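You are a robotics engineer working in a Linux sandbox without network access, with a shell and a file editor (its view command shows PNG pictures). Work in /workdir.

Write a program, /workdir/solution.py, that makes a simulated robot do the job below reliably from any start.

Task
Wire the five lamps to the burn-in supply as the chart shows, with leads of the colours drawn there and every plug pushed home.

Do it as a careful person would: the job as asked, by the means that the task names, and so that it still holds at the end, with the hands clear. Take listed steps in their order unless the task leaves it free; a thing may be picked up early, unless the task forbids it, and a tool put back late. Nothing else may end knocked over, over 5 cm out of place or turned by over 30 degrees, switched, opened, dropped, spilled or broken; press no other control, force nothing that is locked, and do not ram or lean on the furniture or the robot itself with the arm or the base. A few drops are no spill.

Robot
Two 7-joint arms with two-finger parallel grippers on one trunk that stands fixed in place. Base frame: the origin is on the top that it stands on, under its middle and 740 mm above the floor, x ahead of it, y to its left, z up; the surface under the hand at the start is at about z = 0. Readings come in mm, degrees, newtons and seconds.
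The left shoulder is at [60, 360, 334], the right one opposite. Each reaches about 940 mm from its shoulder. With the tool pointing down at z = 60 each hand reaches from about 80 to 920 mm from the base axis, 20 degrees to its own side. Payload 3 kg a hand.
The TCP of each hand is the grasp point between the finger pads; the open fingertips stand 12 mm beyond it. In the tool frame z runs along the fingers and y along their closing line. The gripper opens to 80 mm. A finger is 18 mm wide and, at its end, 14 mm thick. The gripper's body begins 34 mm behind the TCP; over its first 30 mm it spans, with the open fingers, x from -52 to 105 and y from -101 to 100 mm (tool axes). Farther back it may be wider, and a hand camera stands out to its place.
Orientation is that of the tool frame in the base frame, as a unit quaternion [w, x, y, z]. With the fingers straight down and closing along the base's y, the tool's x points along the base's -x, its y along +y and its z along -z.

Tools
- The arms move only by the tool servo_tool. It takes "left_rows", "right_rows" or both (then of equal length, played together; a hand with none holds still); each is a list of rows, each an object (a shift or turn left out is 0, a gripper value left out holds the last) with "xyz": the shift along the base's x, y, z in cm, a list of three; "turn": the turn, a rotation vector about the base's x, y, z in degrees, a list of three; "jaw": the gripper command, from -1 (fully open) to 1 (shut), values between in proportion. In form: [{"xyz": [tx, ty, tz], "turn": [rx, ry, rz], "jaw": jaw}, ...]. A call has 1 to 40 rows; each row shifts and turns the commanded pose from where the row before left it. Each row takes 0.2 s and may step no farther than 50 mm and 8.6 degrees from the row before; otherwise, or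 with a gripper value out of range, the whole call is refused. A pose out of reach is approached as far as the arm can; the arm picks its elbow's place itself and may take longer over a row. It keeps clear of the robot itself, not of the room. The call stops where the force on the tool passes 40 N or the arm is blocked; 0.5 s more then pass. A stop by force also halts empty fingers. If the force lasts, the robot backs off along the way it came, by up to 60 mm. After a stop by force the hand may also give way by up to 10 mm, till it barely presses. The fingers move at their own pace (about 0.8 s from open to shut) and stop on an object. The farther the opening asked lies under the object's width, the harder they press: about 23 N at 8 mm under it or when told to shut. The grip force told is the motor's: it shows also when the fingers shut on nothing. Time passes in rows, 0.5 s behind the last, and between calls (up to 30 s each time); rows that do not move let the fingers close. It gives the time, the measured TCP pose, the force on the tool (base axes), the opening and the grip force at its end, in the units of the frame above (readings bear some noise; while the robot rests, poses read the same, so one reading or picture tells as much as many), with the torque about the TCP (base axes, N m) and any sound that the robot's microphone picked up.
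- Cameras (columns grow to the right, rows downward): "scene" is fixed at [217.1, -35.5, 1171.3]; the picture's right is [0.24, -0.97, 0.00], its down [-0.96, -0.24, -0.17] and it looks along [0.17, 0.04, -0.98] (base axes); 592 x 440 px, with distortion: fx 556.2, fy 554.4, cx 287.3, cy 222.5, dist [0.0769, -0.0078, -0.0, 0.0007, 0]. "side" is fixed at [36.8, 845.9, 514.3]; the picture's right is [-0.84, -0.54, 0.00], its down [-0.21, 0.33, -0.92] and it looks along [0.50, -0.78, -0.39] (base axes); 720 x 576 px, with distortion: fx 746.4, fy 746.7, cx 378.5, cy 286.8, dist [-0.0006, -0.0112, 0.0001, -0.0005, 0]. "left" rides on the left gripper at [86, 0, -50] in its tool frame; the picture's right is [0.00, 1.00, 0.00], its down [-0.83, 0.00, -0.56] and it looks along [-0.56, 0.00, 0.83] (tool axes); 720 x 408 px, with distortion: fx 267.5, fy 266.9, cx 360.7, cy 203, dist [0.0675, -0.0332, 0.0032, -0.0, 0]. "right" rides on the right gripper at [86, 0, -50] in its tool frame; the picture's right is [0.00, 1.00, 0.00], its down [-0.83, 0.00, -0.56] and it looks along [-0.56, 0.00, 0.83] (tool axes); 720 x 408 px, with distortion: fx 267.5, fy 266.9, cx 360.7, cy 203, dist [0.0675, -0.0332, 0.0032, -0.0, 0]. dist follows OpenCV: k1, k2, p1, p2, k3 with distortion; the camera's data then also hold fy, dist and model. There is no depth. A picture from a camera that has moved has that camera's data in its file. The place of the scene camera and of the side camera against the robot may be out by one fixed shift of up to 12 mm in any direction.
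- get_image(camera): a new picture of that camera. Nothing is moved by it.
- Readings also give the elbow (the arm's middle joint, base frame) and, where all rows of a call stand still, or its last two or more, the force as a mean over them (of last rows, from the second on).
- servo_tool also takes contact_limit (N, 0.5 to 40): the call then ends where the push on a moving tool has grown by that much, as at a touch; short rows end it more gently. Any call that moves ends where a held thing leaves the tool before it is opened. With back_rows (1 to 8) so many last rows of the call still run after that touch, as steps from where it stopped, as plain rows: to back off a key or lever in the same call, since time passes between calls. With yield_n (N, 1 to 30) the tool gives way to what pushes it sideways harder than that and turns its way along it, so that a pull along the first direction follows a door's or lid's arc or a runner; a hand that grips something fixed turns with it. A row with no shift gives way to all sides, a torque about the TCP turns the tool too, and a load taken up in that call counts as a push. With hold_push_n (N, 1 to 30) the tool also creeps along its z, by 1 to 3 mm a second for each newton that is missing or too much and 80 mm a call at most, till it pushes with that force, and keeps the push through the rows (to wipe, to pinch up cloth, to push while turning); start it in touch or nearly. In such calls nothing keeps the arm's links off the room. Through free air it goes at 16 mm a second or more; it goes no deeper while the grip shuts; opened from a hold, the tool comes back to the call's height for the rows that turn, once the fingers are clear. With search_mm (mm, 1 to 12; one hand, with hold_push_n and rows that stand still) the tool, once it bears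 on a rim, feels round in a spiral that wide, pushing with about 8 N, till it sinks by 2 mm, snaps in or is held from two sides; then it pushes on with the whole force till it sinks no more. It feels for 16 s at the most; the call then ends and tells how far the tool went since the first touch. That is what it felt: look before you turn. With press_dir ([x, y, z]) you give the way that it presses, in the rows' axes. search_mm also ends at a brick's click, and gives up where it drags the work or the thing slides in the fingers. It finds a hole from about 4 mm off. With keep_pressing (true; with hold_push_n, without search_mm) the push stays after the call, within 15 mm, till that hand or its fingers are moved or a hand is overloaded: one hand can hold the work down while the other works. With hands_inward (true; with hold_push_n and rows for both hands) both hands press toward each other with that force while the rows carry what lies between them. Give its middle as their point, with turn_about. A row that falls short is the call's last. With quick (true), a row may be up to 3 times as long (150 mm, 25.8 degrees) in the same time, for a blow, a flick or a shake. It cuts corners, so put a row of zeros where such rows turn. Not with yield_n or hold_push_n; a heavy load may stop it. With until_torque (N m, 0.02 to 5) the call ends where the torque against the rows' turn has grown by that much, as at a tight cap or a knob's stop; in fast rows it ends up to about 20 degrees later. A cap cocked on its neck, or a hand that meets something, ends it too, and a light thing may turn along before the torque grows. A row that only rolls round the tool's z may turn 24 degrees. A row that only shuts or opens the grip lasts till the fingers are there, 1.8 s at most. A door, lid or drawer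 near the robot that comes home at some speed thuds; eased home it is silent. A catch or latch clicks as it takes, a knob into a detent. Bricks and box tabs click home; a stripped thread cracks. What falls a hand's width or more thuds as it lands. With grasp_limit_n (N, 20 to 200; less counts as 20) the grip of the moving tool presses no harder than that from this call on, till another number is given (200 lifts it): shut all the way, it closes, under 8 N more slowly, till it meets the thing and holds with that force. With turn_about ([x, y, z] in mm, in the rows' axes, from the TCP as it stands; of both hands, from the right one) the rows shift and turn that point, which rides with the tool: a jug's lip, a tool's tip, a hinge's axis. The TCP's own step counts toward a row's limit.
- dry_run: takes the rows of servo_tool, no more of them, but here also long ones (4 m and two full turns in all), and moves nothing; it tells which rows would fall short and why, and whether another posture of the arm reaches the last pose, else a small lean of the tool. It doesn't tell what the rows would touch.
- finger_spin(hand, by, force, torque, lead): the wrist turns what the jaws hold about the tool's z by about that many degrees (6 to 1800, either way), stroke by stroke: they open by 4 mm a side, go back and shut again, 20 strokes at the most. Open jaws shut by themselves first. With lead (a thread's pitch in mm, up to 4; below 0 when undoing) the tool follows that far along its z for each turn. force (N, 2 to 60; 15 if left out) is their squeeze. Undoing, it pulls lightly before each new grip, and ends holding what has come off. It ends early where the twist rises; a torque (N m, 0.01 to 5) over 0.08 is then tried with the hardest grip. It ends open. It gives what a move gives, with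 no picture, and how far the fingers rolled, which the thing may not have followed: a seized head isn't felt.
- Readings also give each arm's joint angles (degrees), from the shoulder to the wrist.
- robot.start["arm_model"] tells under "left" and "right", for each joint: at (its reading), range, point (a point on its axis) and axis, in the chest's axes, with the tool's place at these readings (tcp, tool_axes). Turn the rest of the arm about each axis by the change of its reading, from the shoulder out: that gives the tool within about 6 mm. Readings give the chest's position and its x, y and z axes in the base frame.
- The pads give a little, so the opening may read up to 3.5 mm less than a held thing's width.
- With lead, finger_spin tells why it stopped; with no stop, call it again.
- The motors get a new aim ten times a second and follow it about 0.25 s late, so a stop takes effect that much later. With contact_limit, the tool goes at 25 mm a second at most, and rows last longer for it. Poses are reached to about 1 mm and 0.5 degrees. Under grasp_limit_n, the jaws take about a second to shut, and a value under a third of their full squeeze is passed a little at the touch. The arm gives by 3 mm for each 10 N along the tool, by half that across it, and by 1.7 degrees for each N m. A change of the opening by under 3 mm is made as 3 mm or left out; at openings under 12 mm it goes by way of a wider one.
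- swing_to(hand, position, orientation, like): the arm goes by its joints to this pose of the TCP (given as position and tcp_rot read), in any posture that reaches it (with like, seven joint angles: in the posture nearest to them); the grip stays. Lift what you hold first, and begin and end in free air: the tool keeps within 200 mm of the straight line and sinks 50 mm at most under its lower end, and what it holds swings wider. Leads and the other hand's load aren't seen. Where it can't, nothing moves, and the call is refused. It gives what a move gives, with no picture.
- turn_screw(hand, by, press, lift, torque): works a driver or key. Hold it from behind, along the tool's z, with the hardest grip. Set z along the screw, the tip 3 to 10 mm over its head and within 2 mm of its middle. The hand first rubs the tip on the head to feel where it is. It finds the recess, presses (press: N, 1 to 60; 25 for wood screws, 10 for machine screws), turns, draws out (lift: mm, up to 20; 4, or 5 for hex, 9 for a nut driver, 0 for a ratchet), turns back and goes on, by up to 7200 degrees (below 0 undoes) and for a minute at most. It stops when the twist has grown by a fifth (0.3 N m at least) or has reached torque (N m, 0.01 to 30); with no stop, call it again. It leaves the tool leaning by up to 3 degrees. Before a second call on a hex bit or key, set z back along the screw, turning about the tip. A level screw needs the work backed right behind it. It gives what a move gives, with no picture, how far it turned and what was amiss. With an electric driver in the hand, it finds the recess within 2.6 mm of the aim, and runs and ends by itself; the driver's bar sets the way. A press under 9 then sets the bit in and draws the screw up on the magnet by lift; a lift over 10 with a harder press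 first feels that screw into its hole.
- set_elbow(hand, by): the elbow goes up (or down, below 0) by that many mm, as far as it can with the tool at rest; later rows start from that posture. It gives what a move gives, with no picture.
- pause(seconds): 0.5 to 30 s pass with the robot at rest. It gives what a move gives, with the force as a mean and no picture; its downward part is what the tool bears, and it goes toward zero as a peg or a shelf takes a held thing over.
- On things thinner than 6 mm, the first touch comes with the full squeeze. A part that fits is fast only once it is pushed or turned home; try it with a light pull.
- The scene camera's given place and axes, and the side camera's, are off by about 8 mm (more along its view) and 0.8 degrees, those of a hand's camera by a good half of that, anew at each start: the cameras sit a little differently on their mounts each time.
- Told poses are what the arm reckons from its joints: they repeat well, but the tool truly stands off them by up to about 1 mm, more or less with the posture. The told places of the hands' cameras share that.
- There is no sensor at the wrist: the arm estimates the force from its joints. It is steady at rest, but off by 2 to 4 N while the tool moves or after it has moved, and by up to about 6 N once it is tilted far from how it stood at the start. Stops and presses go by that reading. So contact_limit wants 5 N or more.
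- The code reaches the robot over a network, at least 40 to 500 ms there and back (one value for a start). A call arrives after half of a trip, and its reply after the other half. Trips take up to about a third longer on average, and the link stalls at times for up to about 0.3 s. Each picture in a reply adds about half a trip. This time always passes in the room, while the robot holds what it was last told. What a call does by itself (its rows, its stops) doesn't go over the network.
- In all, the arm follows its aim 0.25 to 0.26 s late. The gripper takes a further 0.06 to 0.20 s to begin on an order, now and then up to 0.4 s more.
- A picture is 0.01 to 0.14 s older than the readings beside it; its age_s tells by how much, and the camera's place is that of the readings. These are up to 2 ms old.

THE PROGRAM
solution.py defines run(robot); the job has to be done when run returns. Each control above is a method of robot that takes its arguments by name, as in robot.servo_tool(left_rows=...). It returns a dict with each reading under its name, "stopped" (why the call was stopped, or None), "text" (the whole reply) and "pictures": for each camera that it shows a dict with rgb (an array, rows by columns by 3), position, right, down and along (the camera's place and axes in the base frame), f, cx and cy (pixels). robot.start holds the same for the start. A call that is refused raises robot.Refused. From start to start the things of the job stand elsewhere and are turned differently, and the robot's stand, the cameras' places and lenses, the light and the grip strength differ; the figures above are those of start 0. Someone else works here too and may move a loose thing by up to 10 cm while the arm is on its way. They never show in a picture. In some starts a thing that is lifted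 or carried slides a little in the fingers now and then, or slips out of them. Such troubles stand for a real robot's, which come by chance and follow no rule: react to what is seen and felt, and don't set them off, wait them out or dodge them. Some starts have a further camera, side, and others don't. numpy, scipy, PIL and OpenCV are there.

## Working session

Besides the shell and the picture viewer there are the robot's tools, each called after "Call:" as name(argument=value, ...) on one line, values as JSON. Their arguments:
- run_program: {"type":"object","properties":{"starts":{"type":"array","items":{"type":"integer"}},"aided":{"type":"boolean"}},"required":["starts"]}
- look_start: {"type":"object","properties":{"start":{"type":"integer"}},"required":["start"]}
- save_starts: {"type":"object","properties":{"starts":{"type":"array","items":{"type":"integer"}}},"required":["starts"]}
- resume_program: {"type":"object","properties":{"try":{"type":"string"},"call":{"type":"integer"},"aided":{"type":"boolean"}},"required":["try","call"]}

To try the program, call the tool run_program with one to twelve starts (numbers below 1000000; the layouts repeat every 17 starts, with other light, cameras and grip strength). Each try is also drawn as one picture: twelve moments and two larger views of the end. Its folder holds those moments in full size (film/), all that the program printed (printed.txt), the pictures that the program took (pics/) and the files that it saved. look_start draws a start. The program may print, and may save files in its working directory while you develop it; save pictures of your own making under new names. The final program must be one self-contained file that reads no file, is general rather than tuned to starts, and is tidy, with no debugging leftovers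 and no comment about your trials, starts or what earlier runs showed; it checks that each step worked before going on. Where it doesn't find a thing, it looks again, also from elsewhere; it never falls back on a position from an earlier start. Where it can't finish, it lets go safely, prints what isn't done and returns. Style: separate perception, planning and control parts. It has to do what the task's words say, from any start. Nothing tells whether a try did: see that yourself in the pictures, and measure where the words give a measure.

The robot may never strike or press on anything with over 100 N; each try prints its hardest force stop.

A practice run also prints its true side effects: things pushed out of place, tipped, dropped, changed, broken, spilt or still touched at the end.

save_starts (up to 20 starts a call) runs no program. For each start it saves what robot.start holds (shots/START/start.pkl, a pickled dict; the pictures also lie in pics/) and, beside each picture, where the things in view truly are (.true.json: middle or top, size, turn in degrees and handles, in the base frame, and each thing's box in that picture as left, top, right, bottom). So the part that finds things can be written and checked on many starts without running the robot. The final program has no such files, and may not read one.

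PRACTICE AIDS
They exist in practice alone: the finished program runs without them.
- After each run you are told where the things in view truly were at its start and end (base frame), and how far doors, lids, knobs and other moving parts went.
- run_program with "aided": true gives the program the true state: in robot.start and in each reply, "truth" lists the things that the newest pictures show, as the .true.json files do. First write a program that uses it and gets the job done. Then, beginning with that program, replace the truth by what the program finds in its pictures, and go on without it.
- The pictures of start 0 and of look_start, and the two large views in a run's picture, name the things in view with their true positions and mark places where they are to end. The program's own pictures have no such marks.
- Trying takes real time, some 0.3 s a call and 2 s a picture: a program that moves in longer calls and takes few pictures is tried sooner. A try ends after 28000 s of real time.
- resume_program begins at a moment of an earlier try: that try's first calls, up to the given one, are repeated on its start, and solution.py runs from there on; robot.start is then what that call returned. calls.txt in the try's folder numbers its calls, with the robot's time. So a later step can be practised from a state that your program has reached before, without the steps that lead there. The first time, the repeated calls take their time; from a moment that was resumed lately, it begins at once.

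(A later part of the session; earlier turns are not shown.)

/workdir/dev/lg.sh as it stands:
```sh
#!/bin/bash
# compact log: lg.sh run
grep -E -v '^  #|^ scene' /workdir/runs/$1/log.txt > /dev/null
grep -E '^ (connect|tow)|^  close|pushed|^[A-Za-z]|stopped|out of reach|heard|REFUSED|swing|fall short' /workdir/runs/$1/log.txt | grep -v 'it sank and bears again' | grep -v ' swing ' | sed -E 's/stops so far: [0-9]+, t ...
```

```bash
cd /workdir; cat src/30_arms.py src/13_leads.py src/14_scene.py; cat dev/debug.py
```

```text
class Arms:
    """Moves the hands, keeps their commanded poses and takes their pictures."""

    def __init__(self, robot):
        self.robot = robot
        self.state = robot.start
        self.mounts = {hand: np.zeros(6) for hand in HANDS}
        self.aim, self.aim_axes = {}, {}
        self.heard = Counter()
        for hand in HANDS:
            self.adopt(hand)

    def position(self, hand):
        return np.array(self.state[hand + "_position"], float)

    def axes(self, hand):
        w, x, y, z = self.state[hand + "_tcp_rot"]
        return Rotation.from_quat([x, y, z, w]).as_matrix()

    def opening(self, hand):
        return self.state[hand + "_gripper_width"]

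    def force(self, hand):
        return np.linalg.norm(self.state[hand + "_contact_force"])

    def adopt(self, hand):
        """Take the measured pose as the commanded one."""
        axes = self.axes(hand)
        yaw, pitch, _ = Rotation.from_matrix(axes @ FINGERS_DOWN).as_euler("ZYX", degrees=True)
        self.aim[hand] = wound(hand, Pose(self.position(hand), yaw, pitch))
        self.aim_axes[hand] = axes

    def note(self, reply):
        self.state = reply
        for report in reply["text"].splitlines():
            if report.startswith("heard"):
                self.heard.update(re.findall("snap|pop", report))

    def steps(self, hand, poses, stride, spin):
        """Rows through the poses, each with the pose at which it ends."""
        start, axes, steps = self.aim[hand], self.aim_axes[hand], []
        for goal in poses:
            shift = np.asarray(goal.xyz, float) - start.xyz
            yaw, pitch = goal.yaw - start.yaw, goal.pitch - start.pitch
            count = int(np.ceil(max(np.linalg.norm(shift) / stride, np.hypot(yaw, pitch) / spin, 1e-6)))
            for part in np.arange(1, count + 1) / count:
                pose = Pose(start.xyz + part * shift, start.yaw + part * yaw, start.pitch + part * pitch)
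                rotation = Rotation.from_matrix(pose.axes @ axes.T).as_rotvec(degrees=True)
                steps.append(({"xyz": (shift / count / 10).tolist(), "turn": rotation.tolist()}, pose))
                axes = pose.axes
            start = goal
        return steps

    def can(self, hand, *poses):
        """Whether the arm could go through the poses from where it is."""
        steps = self.steps(hand, poses, 150.0, 32.0)[:40]
        try:
            return "fall short" not in self.robot.dry_run(**{hand + "_rows": [row for row, _ in steps]})["text"]
        except self.robot.Refused:
            return True

    def move(self, hand, *poses, opening=None, stride=40.0, spin=8.0, rest=1, **options):
        """Go through the poses. Tells whether the hand got there without being stopped."""
        steps = self.steps(hand, poses, stride, spin)
        steps += [({"xyz": [0, 0, 0]}, poses[-1] if poses else self.aim[hand])] * rest
        jaw = {} if opening is None else {"jaw": 1 - opening / 40.0}
        for first in range(0, len(steps), 40):
            batch = steps[first:first + 40]
            self.note(self.robot.servo_tool(**{hand + "_rows": [{**row, **jaw} for row, _ in batch]}, **options))
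            goal = batch[-1][1]
            if self.state["stopped"] or any(words in self.state["text"] for words in ("out of reach", "is now the measured")):
                self.adopt(hand)
                return False
            self.aim[hand], self.aim_axes[hand] = goal, goal.axes
        if np.linalg.norm(self.position(hand) - self.aim[hand].xyz) > 3 and self.force(hand) < 5:
            self.adopt(hand)
        return True

    def press(self, hand, direction, force, *poses, **options):
        """Push with a force along a direction, while going through the poses."""
        self.move(hand, *poses, hold_push_n=force, press_dir=direction.tolist(), **options)
        self.adopt(hand)

    def way_to(self, hand, goal):
        """Poses that lead up, over everything on the table and down to a goal."""
        start, goal = self.aim[hand], wound(hand, goal)
        up, down = (ascent(hand, pose, max(pose.xyz[2], TRAVEL_HEIGHT)) for pose in (start, goal))
        return [*up, *arc(hand, up[-1], down[-1]), *down[-2::-1], goal]

    def travel(self, hand, goal, opening=None):
        """Take an empty hand to a pose; from a fresh posture if it falls short."""
        self.park(other(hand))
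        if self.move(hand, *self.way_to(hand, goal), opening=opening):
            return True
        self.park(hand)
        return self.move(hand, *self.way_to(hand, goal), opening=opening)

    def park(self, hand):
        """Swing an arm out to its own side, elbow up."""
        side = SIDE[hand]
        place = Pose(np.array([170.0, 770.0 * side, 560.0]), 30.0 * side)
        if np.linalg.norm(self.aim[hand].xyz - place.xyz) < 10:
            return
        if self.aim[hand].xyz[2] < TRAVEL_HEIGHT + 10:
            self.move(hand, *ascent(hand, self.aim[hand], TRAVEL_HEIGHT + 20))
        x, y, z, w = Rotation.from_matrix(place.axes).as_quat()
        try:
            self.note(self.robot.swing_to(hand=hand, position=place.xyz.tolist(), orientation=[w, x, y, z],
                                          like=[-75, -25, 0, 110, 0, 95, -45]))
            self.adopt(hand)
        except self.robot.Refused:
            self.move(hand, *self.way_to(hand, place))

    def look(self, hand):
        picture = self.robot.get_image(camera=hand)["pictures"][hand]
        return View(picture, self.mounts[hand])


Plug = namedtuple("Plug", "colour xyz yaw score")


def plug_template(sight):
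    """Points round a plug, in the level plane of its axis, and weights: positive on its outline's inside."""
    along, across = np.meshgrid(np.arange(-35.5, 26.0), np.arange(-15.5, 16.0))
    points = np.stack([along, across, 0 * along], -1).reshape(-1, 3)
    ray = points[:, None] + np.linspace(-7, 7, 15)[:, None] * sight / sight[2]
    x, r = ray[..., 0], np.hypot(ray[..., 1], ray[..., 2])
    body = np.maximum(r - PLUG_RADIUS, np.maximum(x - PLUG_FRONT, -PLUG_BACK - x))
    tail = np.maximum(r - np.interp(x, [-PLUG_END - 1, -PLUG_END, -PLUG_BACK], [2.0, 2.7, 4.2]), x)
    outside = np.minimum(body, tail).min(axis=1)
    weights = np.clip(-outside, -1, 1)[outside < 4]
    return points[outside < 4], weights / weights[weights > 0].sum()


class TableMap:
    """What one picture shows of the leads, as a top-down map with a layer for each colour."""

    def __init__(self, view, low, high, step, solids, height=PLUG_RADIUS):
        self.eye, self.low, self.step = view.position, np.asarray(low[:2], float), step
        self.points = grid([0, 0, height], heading(0), heading(90),
                           np.arange(low[0], high[0], step), np.arange(low[1], high[1], step))
        self.seen = view.shows(self.points) & (view.project(self.points)[..., 1] < view.finger_row)
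        for solid in solids:
            self.seen[self.seen] = ~solid.hides(view.position, self.points[self.seen], 3.0)
        rgb = view.sample(self.points)
        ratio = rgb / np.maximum(np.median(rgb[self.seen], axis=0), 1) if self.seen.any() else np.ones_like(rgb)
        ratio = cv2.GaussianBlur(ratio, None, 0.6)
        saturation = np.ptp(ratio, axis=-1) / (ratio.mean(axis=-1) + 0.1)
        hue = nearest_hue(ratio)
        self.layers = {colour: np.clip(1.2 * saturation / level - 0.7, 0, 1) * (hue == index) * self.seen
                       for index, (colour, level) in enumerate(zip(COLOURS, EDGE_SATURATIONS))}
        light = ratio.max(axis=-1)
        disc = cv2.getStructuringElement(cv2.MORPH_ELLIPSE, (2 * int(15 / step) + 1,) * 2)
        around = cv2.dilate(np.minimum(light, 1.1) * self.seen, disc)
        around = cv2.erode(np.where(self.seen, around, 9).astype(np.float32), disc)
        dark = np.clip((0.72 - light / np.maximum(around, 0.15)) / 0.32, 0, 1)
        self.layers["black"] = dark * np.clip(1 - 2 * sum(self.layers.values()), 0, 1) * self.seen
        self.soft = {colour: cv2.GaussianBlur(layer, None, 1.5 / step) for colour, layer in self.layers.items()}
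        self.thick = {colour: cv2.GaussianBlur(layer, None, 4.0 / step) for colour, layer in self.layers.items()}

    def values(self, image, points):
        cells = (np.asarray(points)[..., :2] - self.low) / self.step
        return map_coordinates(image, np.moveaxis(cells, -1, 0), order=1)

    def marks(self, colour):
        """The places that show this colour."""
        return self.points[self.layers[colour] > (0.65 if colour == "black" else 0.3)]

    def plugs(self, colour):
        """The plugs of this colour."""
        thick, found = self.thick[colour].copy(), []
        for _ in range(6):
            if thick.max() < 0.6:
                break
            place = self.points[np.unravel_index(thick.argmax(), thick.shape)]
            plug = self.fit_plug(colour, place)
            thick[np.linalg.norm(self.points - place, axis=-1) < 12] = 0
            if plug.score > 0.66 and all(np.linalg.norm(plug.xyz - other.xyz) > 10 for other in found):
                found.append(plug)
                thick[np.linalg.norm(self.points - plug.xyz, axis=-1) < 22] = 0
        return found

    def fit_plug(self, colour, place):
        def misfit(values, template):
            return -self.values(self.layers[colour], Frame(*values).world(template[0])) @ template[1]

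        starts = [np.r_[(place + shift * heading(yaw))[:2], yaw] for yaw in range(-180, 180, 15) for shift in (-7, 0, 7)]
        best, fits = min(starts, key=lambda values: misfit(values, PLUG_FROM_ABOVE)), []
        for guess in (best, best + [0, 0, 180]):
            template = plug_template((place - self.eye) @ turn("z", guess[2]))
            simplex = guess + np.vstack([np.zeros(3), np.diag([3, 3, 6])])
            fits.append(minimize(misfit, guess, args=(template,), method="Nelder-Mead",
                                 options={"initial_simplex": simplex, "xatol": 0.1, "fatol": 1e-3}))
        fit = min(fits, key=lambda fit: fit.fun)
        return Plug(colour, np.r_[fit.x[:2], place[2]], wrap(fit.x[2]), -fit.fun)


PLUG_FROM_ABOVE = plug_template(UP)


def seat_cover(view, supply, row, index, colour):
    """How fully a socket's place is covered by a plug of this colour, seen from above."""
    socket = SOCKETS[row][index]
    middle = supply.world([-40, 0, 0])
    table = TableMap(view, middle - [160, 220, 0], middle + [160, 220, 0], 1.0, [], socket[2])
    body = supply.world(grid(socket, -heading(0), heading(90), np.arange(6.0, 25.0), np.arange(-4.0, 5.0)))
    return float(table.values(table.layers[colour], body).mean())


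class Scene:
    """The loose plugs and the cables that some maps show together."""

    def __init__(self, maps, supply):
        self.maps, self.plugs = maps, []
        for plug in sorted((plug for table in maps for colour in COLOURS for plug in table.plugs(colour)),
                           key=lambda plug: -plug.score):
            if all(other.colour != plug.colour or np.linalg.norm(other.xyz - plug.xyz) > 12 for other in self.plugs):
                self.plugs.append(plug)
        self.marks = {colour: thinned(np.vstack([table.marks(colour) for table in maps])) for colour in COLOURS}
        coloured = cKDTree(np.vstack([self.marks[colour] for colour in COLOURS[:-1]]))
        x, y, _ = supply.local(self.marks["black"]).T
        power_cord = (x > 165) & (y > -450) & (y < 150)
        self.marks["black"] = self.marks["black"][~power_cord & (coloured.query(self.marks["black"])[0] > SHADOW_WIDTH)]

    def plugs_of(self, colour):
        return [plug for plug in self.plugs if plug.colour == colour][:2]

    def others(self, colour):
        """The marks of all leads but this one."""
        return np.vstack([self.marks[other] for other in COLOURS if other != colour])

    def seen(self, points):
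        return np.max([table.values(table.seen.astype(np.float32), points) for table in self.maps], axis=0) > 0.5

    def strength(self, colour, points):
        return np.max([table.values(table.soft[colour], points) for table in self.maps], axis=0)

    def trace(self, colour, start, yaw):
        """Points along a cable, TRACE_STEP apart, followed straight on through crossings."""
        bends, ahead = np.arange(-36.0, 37.0, 4.0), np.arange(2.0, 25.0, 2.0)
        weights = np.exp(-ahead / 12) / np.exp(-ahead / 12).sum()
        path = [np.asarray(start, float)]
        while len(path) < CABLE_LENGTH / TRACE_STEP:
            ways = np.array([heading(yaw + bend) for bend in bends])
            support = self.strength(colour, path[-1] + ways[:, None] * ahead[:, None]) @ weights
            best = (support * (1 - (bends / 70) ** 2)).argmax()
            if support[best] < 0.1:
                break
            yaw += bends[best]
            path.append(path[-1] + TRACE_STEP * ways[best])

    def cable_of(self, plug):
        return self.trace(plug.colour, plug.xyz - PLUG_END * heading(plug.yaw), plug.yaw + 180)

    def piece(self, colour, near):
        """The middle and bearing of the cable where it passes a place, and how unlike a line it is there; or None."""
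        marks = self.marks[colour]
        gaps = np.linalg.norm((marks - near)[:, :2], axis=1)
        if not len(marks) or gaps.min() > 25:
            return None
        piece = marks[np.linalg.norm(marks - marks[gaps.argmin()], axis=1) < 12]
        if len(piece) < 8:
            return None
        spread, axes = np.linalg.eigh(np.cov(piece[:, :2].T))
        return piece.mean(axis=0), bearing(axes[:, 1]), spread[0] / spread[1]

    def length_to_plug(self, colour, start, yaw):
        """How far it is along a cable to the middle of a plug; infinite where none shows."""
        path = self.trace(colour, start, yaw)
        thick = np.max([table.values(table.thick[colour], path) for table in self.maps], axis=0) > 0.74
        return thick.argmax() * TRACE_STEP + PLUG_RADIUS if thick.any() else np.inf


def thinned(points, cell=2.0):
    return points[np.unique(np.round(points[:, :2] / cell), axis=0, return_index=True)[1]]


def line(start, end, pitch=12.0):
    return np.linspace(start, end, int(np.linalg.norm(end - start) / pitch) + 2)



# ---------------- development hooks ----------------
import pickle as _pickle, time as _time, traceback as _tb
_LOG = []
import builtins as _b
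_F = []
def print(*a, **k):
    if not _F: _F.append(open('log.txt', 'w'))
    _b.print(*a, file=_F[0], flush=True)
    if a and not str(a[0]).startswith(' '): _b.print(*a)
class _Spy:
    def __init__(s, robot):
        s._r = robot; s.start = robot.start; s.Refused = robot.Refused; s.n = 0; s.last = robot.start
    def __getattr__(s, name):
        f = getattr(s._r, name)
        def call(**kw):
            s.n += 1
            try:
                r = f(**kw)
            except s.Refused as e:
                print(f'  #{s.n} {name} REFUSED {e}'); raise
            if name == 'get_image':
                cam = kw['camera']; p = dict(r['pictures'][cam])
                p['png'] = cv2.imencode('.png', p.pop('rgb'))[1]
                _LOG.append(dict(n=s.n, cam=cam, pic=p, truth=r.get('truth'), state={k: v for k, v in s.last.items() if k.startswith(('left', 'right'))}, tag=_TAG[0], by='/'.join(f.name for f in _tb.extract_stack()[-5:-2])))
                print(f'  #{s.n} image {cam} shot{len(_LOG)-1}')
            elif name == 'dry_run':
                print(f'  #{s.n} dry', r['text'][:170].replace('\n', ' | '))
            else:
                s.last = r
                h = kw.get('hand') or ('left' if 'left_rows' in kw else 'right')
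                ex = [l for l in r['text'].split('\n') if not l.startswith(('left_', 'right_', 'chest', 'clock', 'truth', 'left joints', 'right joints'))]
                print(f"  #{s.n} {name[:5]} {h[0]} t={r['clock']:.0f} p={r[h+'_position']} F={r[h+'_contact_force']} w={r[h+'_gripper_width']} j={[round(j) for j in r[h+'_joint angles']]}", *ex)
            return r
        return call
_TAG = [""]
np.set_printoptions(precision=1, suppress=True, legacy="1.25")
_run = run
def run(robot):
    t = _time.time()
    try:
        _run(_Spy(robot))
    finally:
        _pickle.dump(_LOG, open('shots.pkl', 'wb'))
        print('real time', round(_time.time() - t), 'cpu', round(_time.process_time()))
```

```bash
cd /workdir; dev/lg.sh 014_start1 200 | grep -v "^ close '"
```

```text
 tow 'red', 'right', ([265.5, 131.8, 13. ]), yaw=39.7), cost=2.8, yaw=39.7, ahead=181.0) ([200., 150., 7.]), yaw=90)
 #40 servo r t=80 p=[263.8, 134.6, 13.3] w=27.8 j=[-65, -46, 137, 123, 58, 36, -11] stopped in row 4 (right hand): the force on the tool changed by as much as was asked; the commanded pose now lies on
 connect 'red', 'right', ([180.2, 132.5, 14.5]), yaw=77.8), cost=0.6, yaw=77.8) supply [ 219.4 -184.5 7. ]
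 pushed red right [1.8 0.6 0.1] 1
 connect 'blue', 'left', ([386.5, 267.7, 14.5]), yaw=-17.6), cost=0.4, yaw=-17.6) supply [401.3 348.1 7. ]
 pushed blue left [1.7 0.6 0.8] 1
 connect 'blue', 'left', ([362.8, 331.3, 14.5]), yaw=72.0), cost=0.9, yaw=72.0) lamp None
 pushed blue left [0.3 0.9 0.1] 1
 connect 'red', 'left', ([ 187.3, -172.1, 14.5]), yaw=-105.5), cost=1.1, yaw=-105.5) lamp None
 pushed red left [ 2. 0.8 -1.2] 1
 connect 'black', 'left', ([427.6, 437.4, 14.5]), yaw=-4.3), cost=0.8, yaw=-4.3) supply [198.5 191.5 7. ]
 pushed black left [1.4 0.5 1.3] 1
 connect 'green', 'right', ([ 556.6, -299.8, 14.5]), yaw=-30.2), opening=32.0, cost=1.5, yaw=-18.2) supply [283.2 283.2 7. ]
 pushed green right [ 1.2 -0.2 0. ] 1
 connect 'black', 'right', ([170.2, 149. , 14.5]), yaw=154.6), cost=0.9, yaw=154.6) lamp None
 pushed black right [ 2.9 0.8 -0.2] 1
 connect 'orange', 'right', ([ 421.3, -440.5, 14.5]), yaw=-12.7), cost=1.5, yaw=-12.7) supply [ 400.8 -516.6 7. ]
 pushed orange right [2.8 0.9 2.5] 1
 connect 'orange', 'right', ([ 400.6, -496.5, 14.5]), yaw=-58.9), cost=0.5, yaw=-58.9) lamp None
 pushed orange right [1.8 0.7 2. ] 1
 connect 'green', 'right', ([278.7, 140. , 14.5]), yaw=182.7), cost=3.8, yaw=-177.2) lamp None
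 #299 servo r t=779 p=[411.6, -120.6, 155.9] w=13.9 j=[6, -2, 28, 151, 2, 31, 3] stopped in row 24 (right hand): the force on the tool changed by as much as was asked; the commanded pose now lies on t
FAILED green lamp
 #302 servo r t=787 p=[222.3, 155.1, 34.0] w=13.6 j=[39, 36, 30, 125, -38, 28, -2] heard: pop, pop
inspect 2 [1.0, 0.0, 0.0, 1.0, 0.9, 1.0, 0.5, 1.0, 1.0]
 connect 'green', 'right', ([227. , 157. , 14.5]), yaw=114.5), cost=3.6, yaw=114.5) lamp None
 #323 servo r t=834 p=[222.8, 163.7, 19.5] w=28.1 j=[-64, -44, 141, 121, 52, 34, -73] stopped in row 7 (right hand): the force on the tool changed by as much as was asked; the commanded pose now lies 
 pushed again 0
 pushed again -7
 #335 servo r t=882 p=[447.9, -179.0, 104.3] w=13.3 j=[-72, -30, 113, 151, 73, 18, -24] heard: snap
 pushed again -14
 pushed green right [ 5.3 1.2 -1.2] 1
 tow 'blue', 'left', ([267.1, 101.2, 13. ]), yaw=-65.9), opening=60.0, cost=2.8, yaw=294.0, ahead=73.0) ([400., 300., 7.]), yaw=-60)
 #351 servo l t=924 p=[265.2, 95.5, 12.7] w=60.0 j=[-54, -38, 127, 154, 89, 30, -66] stopped in row 5 (left hand): the force on the tool changed by as much as was asked; the commanded pose now lies on
 tow 'blue', 'left', ([250.7, 81. , 13. ]), yaw=-148.1), cost=1.4, yaw=-148.1, ahead=49.0) ([200., 100., 7.]), yaw=-150)
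 #371 servo l t=966 p=[228.2, 79.4, 13.0] w=67.9 j=[-66, -27, 143, 156, 83, 16, -107] stopped in row 6 (left hand): the force on the tool changed by as much as was asked; the commanded pose now lies o
 connect 'blue', 'right', ([198.2, 89.7, 14.5]), yaw=184.3), cost=1.0, yaw=-175.6) supply [ 175.6 -224.2 7. ]
 pushed again 0
 pushed again -7
 pushed again -14
 pushed again -21
 pushed again 0
 pushed again 7
 pushed blue right [3.2 0.6 2.3] 0
FAILED blue supply
 connect 'blue', 'right', ([348.6, 295.6, 14.5]), yaw=56.9), cost=1.0, yaw=56.9) supply [ 282.8 -321.5 7. ]
 pushed blue right [ 1.2 -0.2 -1.3] 1
 connect 'blue', 'left', ([ 279.4, -271.1, 14.5]), yaw=-76.5), opening=44.0, cost=1.8, yaw=-76.5) lamp None
 pushed blue left [2.4 1.2 1.3] 1
inspect 0 [1.0, 1.0, 0.8, 1.0, 0.5, 0.6, 1.0, 1.0, 1.0, 1.0]
done in 17
real time 738 cpu 40
```

```bash
cd /workdir; ls runs/014_start1 runs/014_start1/film; for s in 9 3 5 10; do echo == $s; dev/lg.sh 014_start$s 170 | grep -v "^ close '"; done
```

```text
runs/014_start1:
calls.txt
film
film.png
log.txt
pics
printed.txt
shots.pkl
solution.py

runs/014_start1/film:
00_0s.png
01_40s.png
02_80s.png
03_114s.png
04_189s.png
05_283s.png
06_413s.png
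07_590s.png
08_831s.png
09_985s.png
10_1153s.png
11_1290s.png
== 9
 connect 'blue', 'left', ([369.3, 187.8, 14.5]), yaw=1.9), cost=0.3, yaw=1.9) supply [194.1 189.6 7. ]
 pushed blue left [-0.1 -1.4 0.3] 1
 tow 'red', 'left', ([344.8, 140. , 13. ]), yaw=-25.4), cost=1.9, yaw=334.5, ahead=79.0) ([450., 200., 7.]), yaw=30)
 #63 servo l t=150 p=[346.7, 142.1, 12.5] w=28.2 j=[-81, -33, 135, 151, 79, 23, -48] stopped in row 6 (left hand): the force on the tool changed by as much as was asked; 
 connect 'red', 'left', ([446.7, 214.5, 14.5]), yaw=51.2), cost=0.4, yaw=51.2) supply [438.6 231.6 7. ]
 pushed red left [-1. -1.2 1.7] 1
 connect 'red', 'left', ([411. , 229.3, 14.5]), yaw=48.8), cost=0.4, yaw=48.8) lamp None
 pushed red left [ 1.2 -0.8 1.1] 1
 connect 'blue', 'right', ([171.3, 162.6, 14.5]), yaw=92.7), cost=1.1, yaw=92.7) lamp None
 pushed blue right [0.6 0.2 0.5] 1
 connect 'black', 'left', ([361.8, 312.4, 14.5]), yaw=7.4), cost=1.2, yaw=7.4) supply [204.8 115.4 7. ]
 pushed black left [ 1.8 -1.2 1.2] 1
 connect 'green', 'right', ([ 523.4, -467.5, 14.5]), yaw=23.0), cost=0.3, yaw=23.0) supply [234.3 186.7 7. ]
 pushed green right [1.7 0.7 0.6] 1
 connect 'black', 'right', ([181.9, 84. , 14.5]), yaw=96.5), opening=44.0, cost=0.9, yaw=96.5) lamp None
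 pushed black right [ 0.8 0.5 -1.1] 1
 tow 'orange', 'right', ([ 441.7, -490.8, 14.5]), yaw=8.6), cost=0.5, yaw=8.6) ([450., 200., 7.]), yaw=30)
 connect 'orange', 'left', ([450.9, 192.9, 14.5]), yaw=49.7), cost=1.1, yaw=49.7) supply [125.4 -39.9 7. ]
 pushed again 0
 pushed again -7
 pushed again -14
 pushed again -21
 pushed again 0
 pushed again 7
 pushed orange left [ 3.9 -1.4 -3.3] 0
FAILED orange supply
 connect 'orange', 'left', ([397.3, 203.2, 14.5]), yaw=-55.7), cost=1.0, yaw=-55.7) supply [233.4 56.7 7. ]
 pushed orange left [ 2.3 -1.2 1.2] 1
 connect 'green', 'right', ([260.3, 180. , 14.5]), yaw=123.9), cost=0.3, yaw=123.9) lamp None
 pushed green right [ 2.3 0.7 -1.6] 1
 connect 'orange', 'right', ([179.2, -4. , 14.5]), yaw=97.1), cost=3.9, yaw=97.1) lamp None
 pushed orange right [0.1 0.3 1.1] 1
inspect 0 [0.8, 1.0, 1.0, 1.0, 0.9, 1.0, 0.6, 1.0, 1.0, 1.0]
done in 13
real time 570 cpu 36
== 3
 tow 'green', 'left', ([ 297.9, -238.3, 13. ]), yaw=-26.0), cost=2.6, yaw=333.9, ahead=121.0) ([ 200., -150., 7.]), yaw=-90)
 #41 servo l t=100 p=[298.4, -239.4, 12.8] w=28.0 j=[34, 54, 37, 100, -46, 43, 72] stopped in row 7 (left hand): the force on the tool changed by as much as was asked; th
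 connect 'green', 'left', ([ 209.8, -122.4, 14.5]), yaw=-83.7), cost=0.4, yaw=-83.7) supply [196.8 200.1 7. ]
 pushed green left [ 1.6 1. -1.4] 1
 connect 'black', 'left', ([370.8, 429.3, 14.5]), yaw=14.7), cost=1.0, yaw=14.7) supply [225.5 203.5 7. ]
 pushed black left [-0.1 0.9 -0.2] 1
 tow 'black', 'right', ([276.8, 222.2, 14.5]), yaw=70.3), cost=4.1, yaw=70.3) ([232.4, 184.7, 7. ]), yaw=95.3)
 #122 servo r t=366 p=[232.3, 185.1, 16.4] w=14.2 j=[28, 48, 42, 116, -55, 38, 12] stopped in row 8 (right hand): the force on the tool changed by as much as was asked; t
 connect 'black', 'right', ([230.4, 179.1, 14.5]), yaw=97.9), cost=3.7, yaw=97.9) lamp None
 #140 servo r t=418 p=[231.7, 171.6, 16.1] w=27.8 j=[31, 45, 38, 119, -50, 33, 7] stopped in row 8 (right hand): the force on the tool changed by as much as was asked; th
 pushed black right [-12.3 0. -0.2] 0
 pushed black right [-7.6 0.5 2.2] 1
 connect 'orange', 'right', ([ 518.4, -364.1, 14.5]), yaw=-4.4), cost=0.5, yaw=-4.4) supply [ 402. -515.6 7. ]
 pushed orange right [1.7 0. 1.1] 1
 connect 'orange', 'right', ([ 376. , -507.4, 14.5]), yaw=-69.9), cost=0.7, yaw=-69.9) lamp None
 pushed orange right [2.2 0.3 0.1] 1
 tow 'green', 'right', ([196.3, 174.5, 10.5]), yaw=93.7, pitch=-15.0), cost=2.0, yaw=93.7, ahead=49.0) ([221.9, 156.8, 7. ]), yaw=100.4)
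 #220 servo r t=665 p=[198.7, 174.4, 13.9] w=27.6 j=[-62, -44, 144, 123, 83, 25, -84] stopped in row 2 (right hand): the force on the tool changed by as much as was asked
 #221 servo r t=666 p=[198.7, 174.5, 13.9] w=27.6 j=[-62, -44, 144, 123, 83, 26, -84] stopped in row 3 (right hand): the force on the tool changed by as much as was asked
 connect 'green', 'right', ([224.4, 177.9, 14.5]), yaw=129.3), cost=0.6, yaw=129.3) lamp None
 pushed green right [ 1.2 0.5 -1.5] 1
 connect 'blue', 'right', ([349.2, 249.7, 14.5]), yaw=71.0), opening=32.0, cost=2.8, yaw=83.0) supply [204.2 210.6 7. ]
 pushed again 0
 pushed again -7
 pushed again -14
 pushed again -21
 pushed again 0
 pushed again 7
 pushed blue right [3.8 0.4 1.7] 0
FAILED blue supply
 connect 'blue', 'right', ([193.6, 148. , 14.5]), yaw=75.5), cost=0.6, yaw=75.5) supply [116.5 95.9 7. ]
 pushed blue right [-0.1 0.1 -0.4] 1
 connect 'red', 'left', ([462. , 233.9, 14.5]), yaw=-6.4), opening=60.0, cost=2.1, yaw=-6.4) supply [429.5 407.7 7. ]
 pushed red left [3.1 1.4 0.4] 1
 connect 'red', 'left', ([407.8, 411.6, 14.5]), yaw=61.8), cost=0.4, yaw=61.8) lamp None
 pushed red left [0.3 0.6 0.4] 1
 tow 'blue', 'right', ([289.6, 58.8, 6.9]), yaw=216.9, pitch=32.0), opening=79, cost=7.3, yaw=228.9, ahead=67.0) ([341.7, 254.2, 7. ]), yaw=71.2)
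UNPLUG blue supply
 #422 servo l t=1334 p=[339.5, 14.2, 47.4] w=13.2 j=[-66, -36, 126, 141, 63, 32, 7] heard: pop
 #427 servo l t=1365 p=[451.4, 300.1, 15.3] w=13.2 j=[-119, -31, 141, 147, 67, 20, -10] stopped in row 8 (left hand): the force on the tool changed by as much as was aske
 connect 'blue', 'left', ([444.7, 295.2, 14.5]), yaw=-32.0), cost=0.6, yaw=-32.0) supply [400.6 349.1 7. ]
 pushed blue left [2.1 0.9 0.5] 1
 connect 'blue', 'right', ([365.8, 266.4, 14.5]), yaw=62.9), cost=0.4, yaw=62.9) lamp None
 pushed blue right [2.4 0.8 0.3] 1
inspect 0 [1.0, 0.9, 0.4, 1.0, 1.0, 1.0, 1.0, 1.0, 1.0, 1.0]
done in 17
real time 785 cpu 48
== 5
 connect 'red', 'right', ([331.7, 231.6, 14.5]), yaw=24.3), opening=44.0, cost=1.6, yaw=24.3) supply [ 192.5 -193.5 7. ]
 pushed red right [ 0.1 -1.3 -0.1] 1
 connect 'blue', 'left', ([394.2, 269.5, 14.5]), yaw=-4.9), cost=0.5, yaw=-4.9) supply [380.9 342. 7. ]
 pushed blue left [0.5 1. 1.3] 1
 connect 'blue', 'left', ([359.7, 347.1, 14.5]), yaw=70.2), cost=0.9, yaw=70.2) lamp None
 pushed blue left [-0.4 1.2 0.5] 1
 connect 'red', 'left', ([ 156.1, -157.6, 14.5]), yaw=-96.4), cost=1.4, yaw=-96.4) lamp None
 pushed red left [ 2.5 0.6 -0.4] 1
 tow 'green', 'left', ([ 294.7, -305.8, 13. ]), yaw=15.0), cost=3.1, yaw=15.0, ahead=133.0) ([400., 500., 7.]), yaw=-30)
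 #143 servo l t=383 p=[294.5, -308.8, 13.0] w=28.3 j=[42, 63, 36, 82, -43, 50, 108] stopped in row 5 (left hand): the force on the tool changed by as much as was asked; t
 connect 'green', 'left', ([402.5, 519.9, 14.5]), yaw=-18.6), cost=0.3, yaw=-18.6) supply [322.4 287.5 7. ]
 pushed green left [2.9 0.7 0. ] 1
 connect 'black', 'left', ([410.9, 442.3, 14.5]), yaw=-5.5), cost=0.6, yaw=-5.5) supply [176.3 203.6 7. ]
 pushed black left [2.2 0.6 1.1] 1
 tow 'black', 'right', ([181.1, 72.7, 13. ]), yaw=134.5), cost=2.0, yaw=134.5, ahead=103.0) ([183.1, 184.8, 7. ]), yaw=95.0)
 #215 servo r t=608 p=[180.9, 72.6, 12.1] w=27.8 j=[-56, -36, 141, 138, 63, 25, -107] stopped in row 7 (right hand): the force on the tool changed by as much as was asked
 tow 'black', 'right', ([178.8, 113. , 13. ]), yaw=114.1), cost=1.6, yaw=114.1, ahead=67.0) ([183.1, 184.8, 7. ]), yaw=95.0)
 #238 servo r t=666 p=[175.2, 113.3, 11.8] w=28.1 j=[-58, -39, 142, 132, 57, 27, -80] stopped in row 8 (right hand): the force on the tool changed by as much as was asked
 connect 'black', 'right', ([189.8, 194.1, 14.5]), yaw=94.5), opening=60.0, cost=2.2, yaw=94.5) lamp None
 pushed black right [-1. -1.2 -1.2] 1
 connect 'orange', 'right', ([ 422.6, -384.9, 14.5]), yaw=-12.8), cost=0.6, yaw=-12.8) supply [ 434.7 -489.7 7. ]
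 pushed orange right [ 1.6 -1.7 -0.4] 1
 connect 'green', 'right', ([296.9, 265.3, 14.5]), yaw=59.0), cost=0.9, yaw=59.0) lamp None
 pushed green right [ 2. -1.2 0.4] 1
 tow 'orange', 'right', ([ 355.7, -416.4, 10.5]), yaw=119.6, pitch=-15.0), cost=2.2, yaw=479.6, ahead=-61.0) ([ 386.9, -444.5, 7. ]), yaw=-56.0)
 #333 servo r t=934 p=[354.0, -416.5, 14.3] w=28.2 j=[-17, 16, 8, 162, 40, 15, -167] stopped in row 2 (right hand): the force on the tool passed its limit at 40 N (the re
 #334 servo r t=935 p=[354.2, -416.5, 14.2] w=28.2 j=[-17, 16, 8, 162, 40, 15, -167] stopped in row 2 (right hand): the force on the tool changed by as much as was asked;
 connect 'orange', 'right', ([ 389.2, -432.2, 14.5]), yaw=-49.4), cost=0.6, yaw=-49.4) lamp None
 pushed again 0
 pushed again -7
 pushed again -14
 #368 servo r t=1028 p=[395.3, -115.4, 100.4] w=13.3 j=[-74, -19, 129, 158, 51, -4, 7] heard: snap 
 pushed again -21
 pushed orange right [ 1.8 -1.4 -5.1] 1
inspect 0 [1.0, 1.0, 1.0, 1.0, 1.0, 1.0, 0.7, 0.8, 1.0, 1.0]
done in 14
real time 555 cpu 32
== 10
 tow 'orange', 'left', ([ 295.4, -240. , 13. ]), yaw=-117.5), cost=3.4, yaw=242.4, ahead=199.0) ([ 200., -150., 7.]), yaw=-90)
 #41 servo l t=100 p=[294.5, -240.3, 11.9] w=28.1 j=[34, 55, 38, 100, -48, 43, -22] stopped in row 8 (left hand): the force on the tool changed by as much as was asked; t
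 connect 'orange', 'right', ([158.2, 62.2, 14.5]), yaw=225.3), cost=0.5, yaw=-134.6) supply [ 426.2 -507.3 7. ]
 pushed orange right [ 3.2 -1.2 -3. ] 1
 connect 'black', 'left', ([431.1, 425.3, 14.5]), yaw=28.0), cost=0.9, yaw=28.0) supply [227.2 207.1 7. ]
 pushed black left [ 0.9 -2.1 0.2] 1
 tow 'orange', 'right', ([ 353.9, -408.4, 10.5]), yaw=104.9, pitch=-15.0), cost=2.3, yaw=464.9, ahead=-67.0) ([ 380.5, -414.9, 7. ]), yaw=-62.8)
 #112 servo r t=334 p=[351.8, -410.2, 14.7] w=28.3 j=[-16, 16, 9, 162, 56, 14, -166] stopped in row 2 (right hand): the force on the tool changed by as much as was asked;
 #113 servo r t=336 p=[352.0, -410.2, 14.7] w=28.3 j=[-16, 16, 9, 162, 56, 14, -165] stopped in row 3 (right hand): the force on the tool changed by as much as was asked;
 connect 'orange', 'right', ([ 376.6, -403.5, 14.5]), yaw=-34.6), cost=0.7, yaw=-34.6) lamp None
 pushed orange right [ 3.2 -1.2 0.2] 1
 connect 'green', 'right', ([ 580.6, -326.4, 14.5]), yaw=-18.0), cost=0.3, yaw=-18.0) supply [ 398.1 -383.5 7. ]
 pushed green right [ 1.7 -0.9 -1.6] 1
 connect 'green', 'right', ([ 343. , -367.1, 14.5]), yaw=-70.3), cost=1.2, yaw=-70.3) lamp None
 pushed green right [ 2.6 -0.8 0.3] 1
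 connect 'black', 'right', ([204.2, 178.7, 14.5]), yaw=99.6), cost=0.9, yaw=99.6) lamp None
 pushed black right [-9.7 -0.3 -1.9] 0
 pushed black right [-14.1 -2.9 9.4] 0
 pushed black right [-10.7 -1.8 -6.3] 0
FAILED black lamp
 #229 servo r t=699 p=[223.1, 95.8, 17.0] w=13.1 j=[-64, -37, 142, 133, 56, 27, -69] stopped in row 8 (right hand): the force on the tool changed by as much as was asked;
 connect 'black', 'right', ([221.2, 101.2, 14.5]), yaw=146.6), cost=0.6, yaw=146.6) lamp None
 pushed black right [ 0.2 -0.8 -1.2] 1
 connect 'red', 'left', ([517.8, 244.6, 14.5]), yaw=1.9), cost=0.5, yaw=1.9) supply [514.7 375. 7. ]
 pushed red left [ 0.4 -2. 2.4] 1
 connect 'blue', 'left', ([386. , 328.8, 14.5]), yaw=18.5), cost=1.1, yaw=18.5) supply [344.6 356.8 7. ]
 pushed blue left [ 1.7 -1.8 1.1] 1
 #318 dry right hand would fall short: row 16, 18, 19, 20, 21 (row 16: the arm is stretched; short by 40.0 mm and 2.0 degrees; another posture of the arm reaches the last
 #319 dry right hand would fall short: row 16, 18, 19, 20, 21 (row 16: the arm is stretched; short by 40.0 mm and 2.0 degrees; another posture of the arm reaches the last
 #320 dry right hand would fall short: row 16, 18, 19, 20, 21 (row 16: the arm is stretched; short by 40.0 mm and 2.0 degrees; another posture of the arm reaches the last
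 connect 'red', 'left', ([481.8, 358.9, 14.5]), yaw=58.3), cost=0.5, yaw=58.3) lamp None
 pushed red left [ 1.2 -1.2 2.1] 1
 #345 dry right hand would fall short: row 16, 18, 19, 20, 21 (row 16: the arm is stretched; short by 45.0 mm and 3.0 degrees; another posture of the arm reaches the last
 #346 dry right hand would fall short: row 16, 18, 19, 20, 21 (row 16: the arm is stretched; short by 45.0 mm and 3.0 degrees; another posture of the arm reaches the last
 #347 dry right hand would fall short: row 16, 18, 19, 20, 21 (row 16: the arm is stretched; short by 45.0 mm and 3.0 degrees; another posture of the arm reaches the last
 tow 'blue', 'right', ([296.8, 298.3, 13. ]), yaw=70.0), cost=2.2, yaw=70.0, ahead=55.0) ([344.1, 296.8, 7. ]), yaw=73.2)
 #354 servo r t=1063 p=[296.9, 297.7, 13.3] w=27.8 j=[40, 62, 39, 84, -46, 50, 19] stopped in row 6 (right hand): the force on the tool changed by as much as was asked; t
 connect 'blue', 'right', ([353.7, 302.9, 14.5]), yaw=66.0), cost=0.4, yaw=66.0) lamp None
 pushed blue right [ 2. -0.8 -1.4] 1
inspect 0 [0.9, 0.8, 1.0, 1.0, 1.0, 0.5, 1.0, 1.0, 1.0, 1.0]
done in 14
real time 583 cpu 30
```

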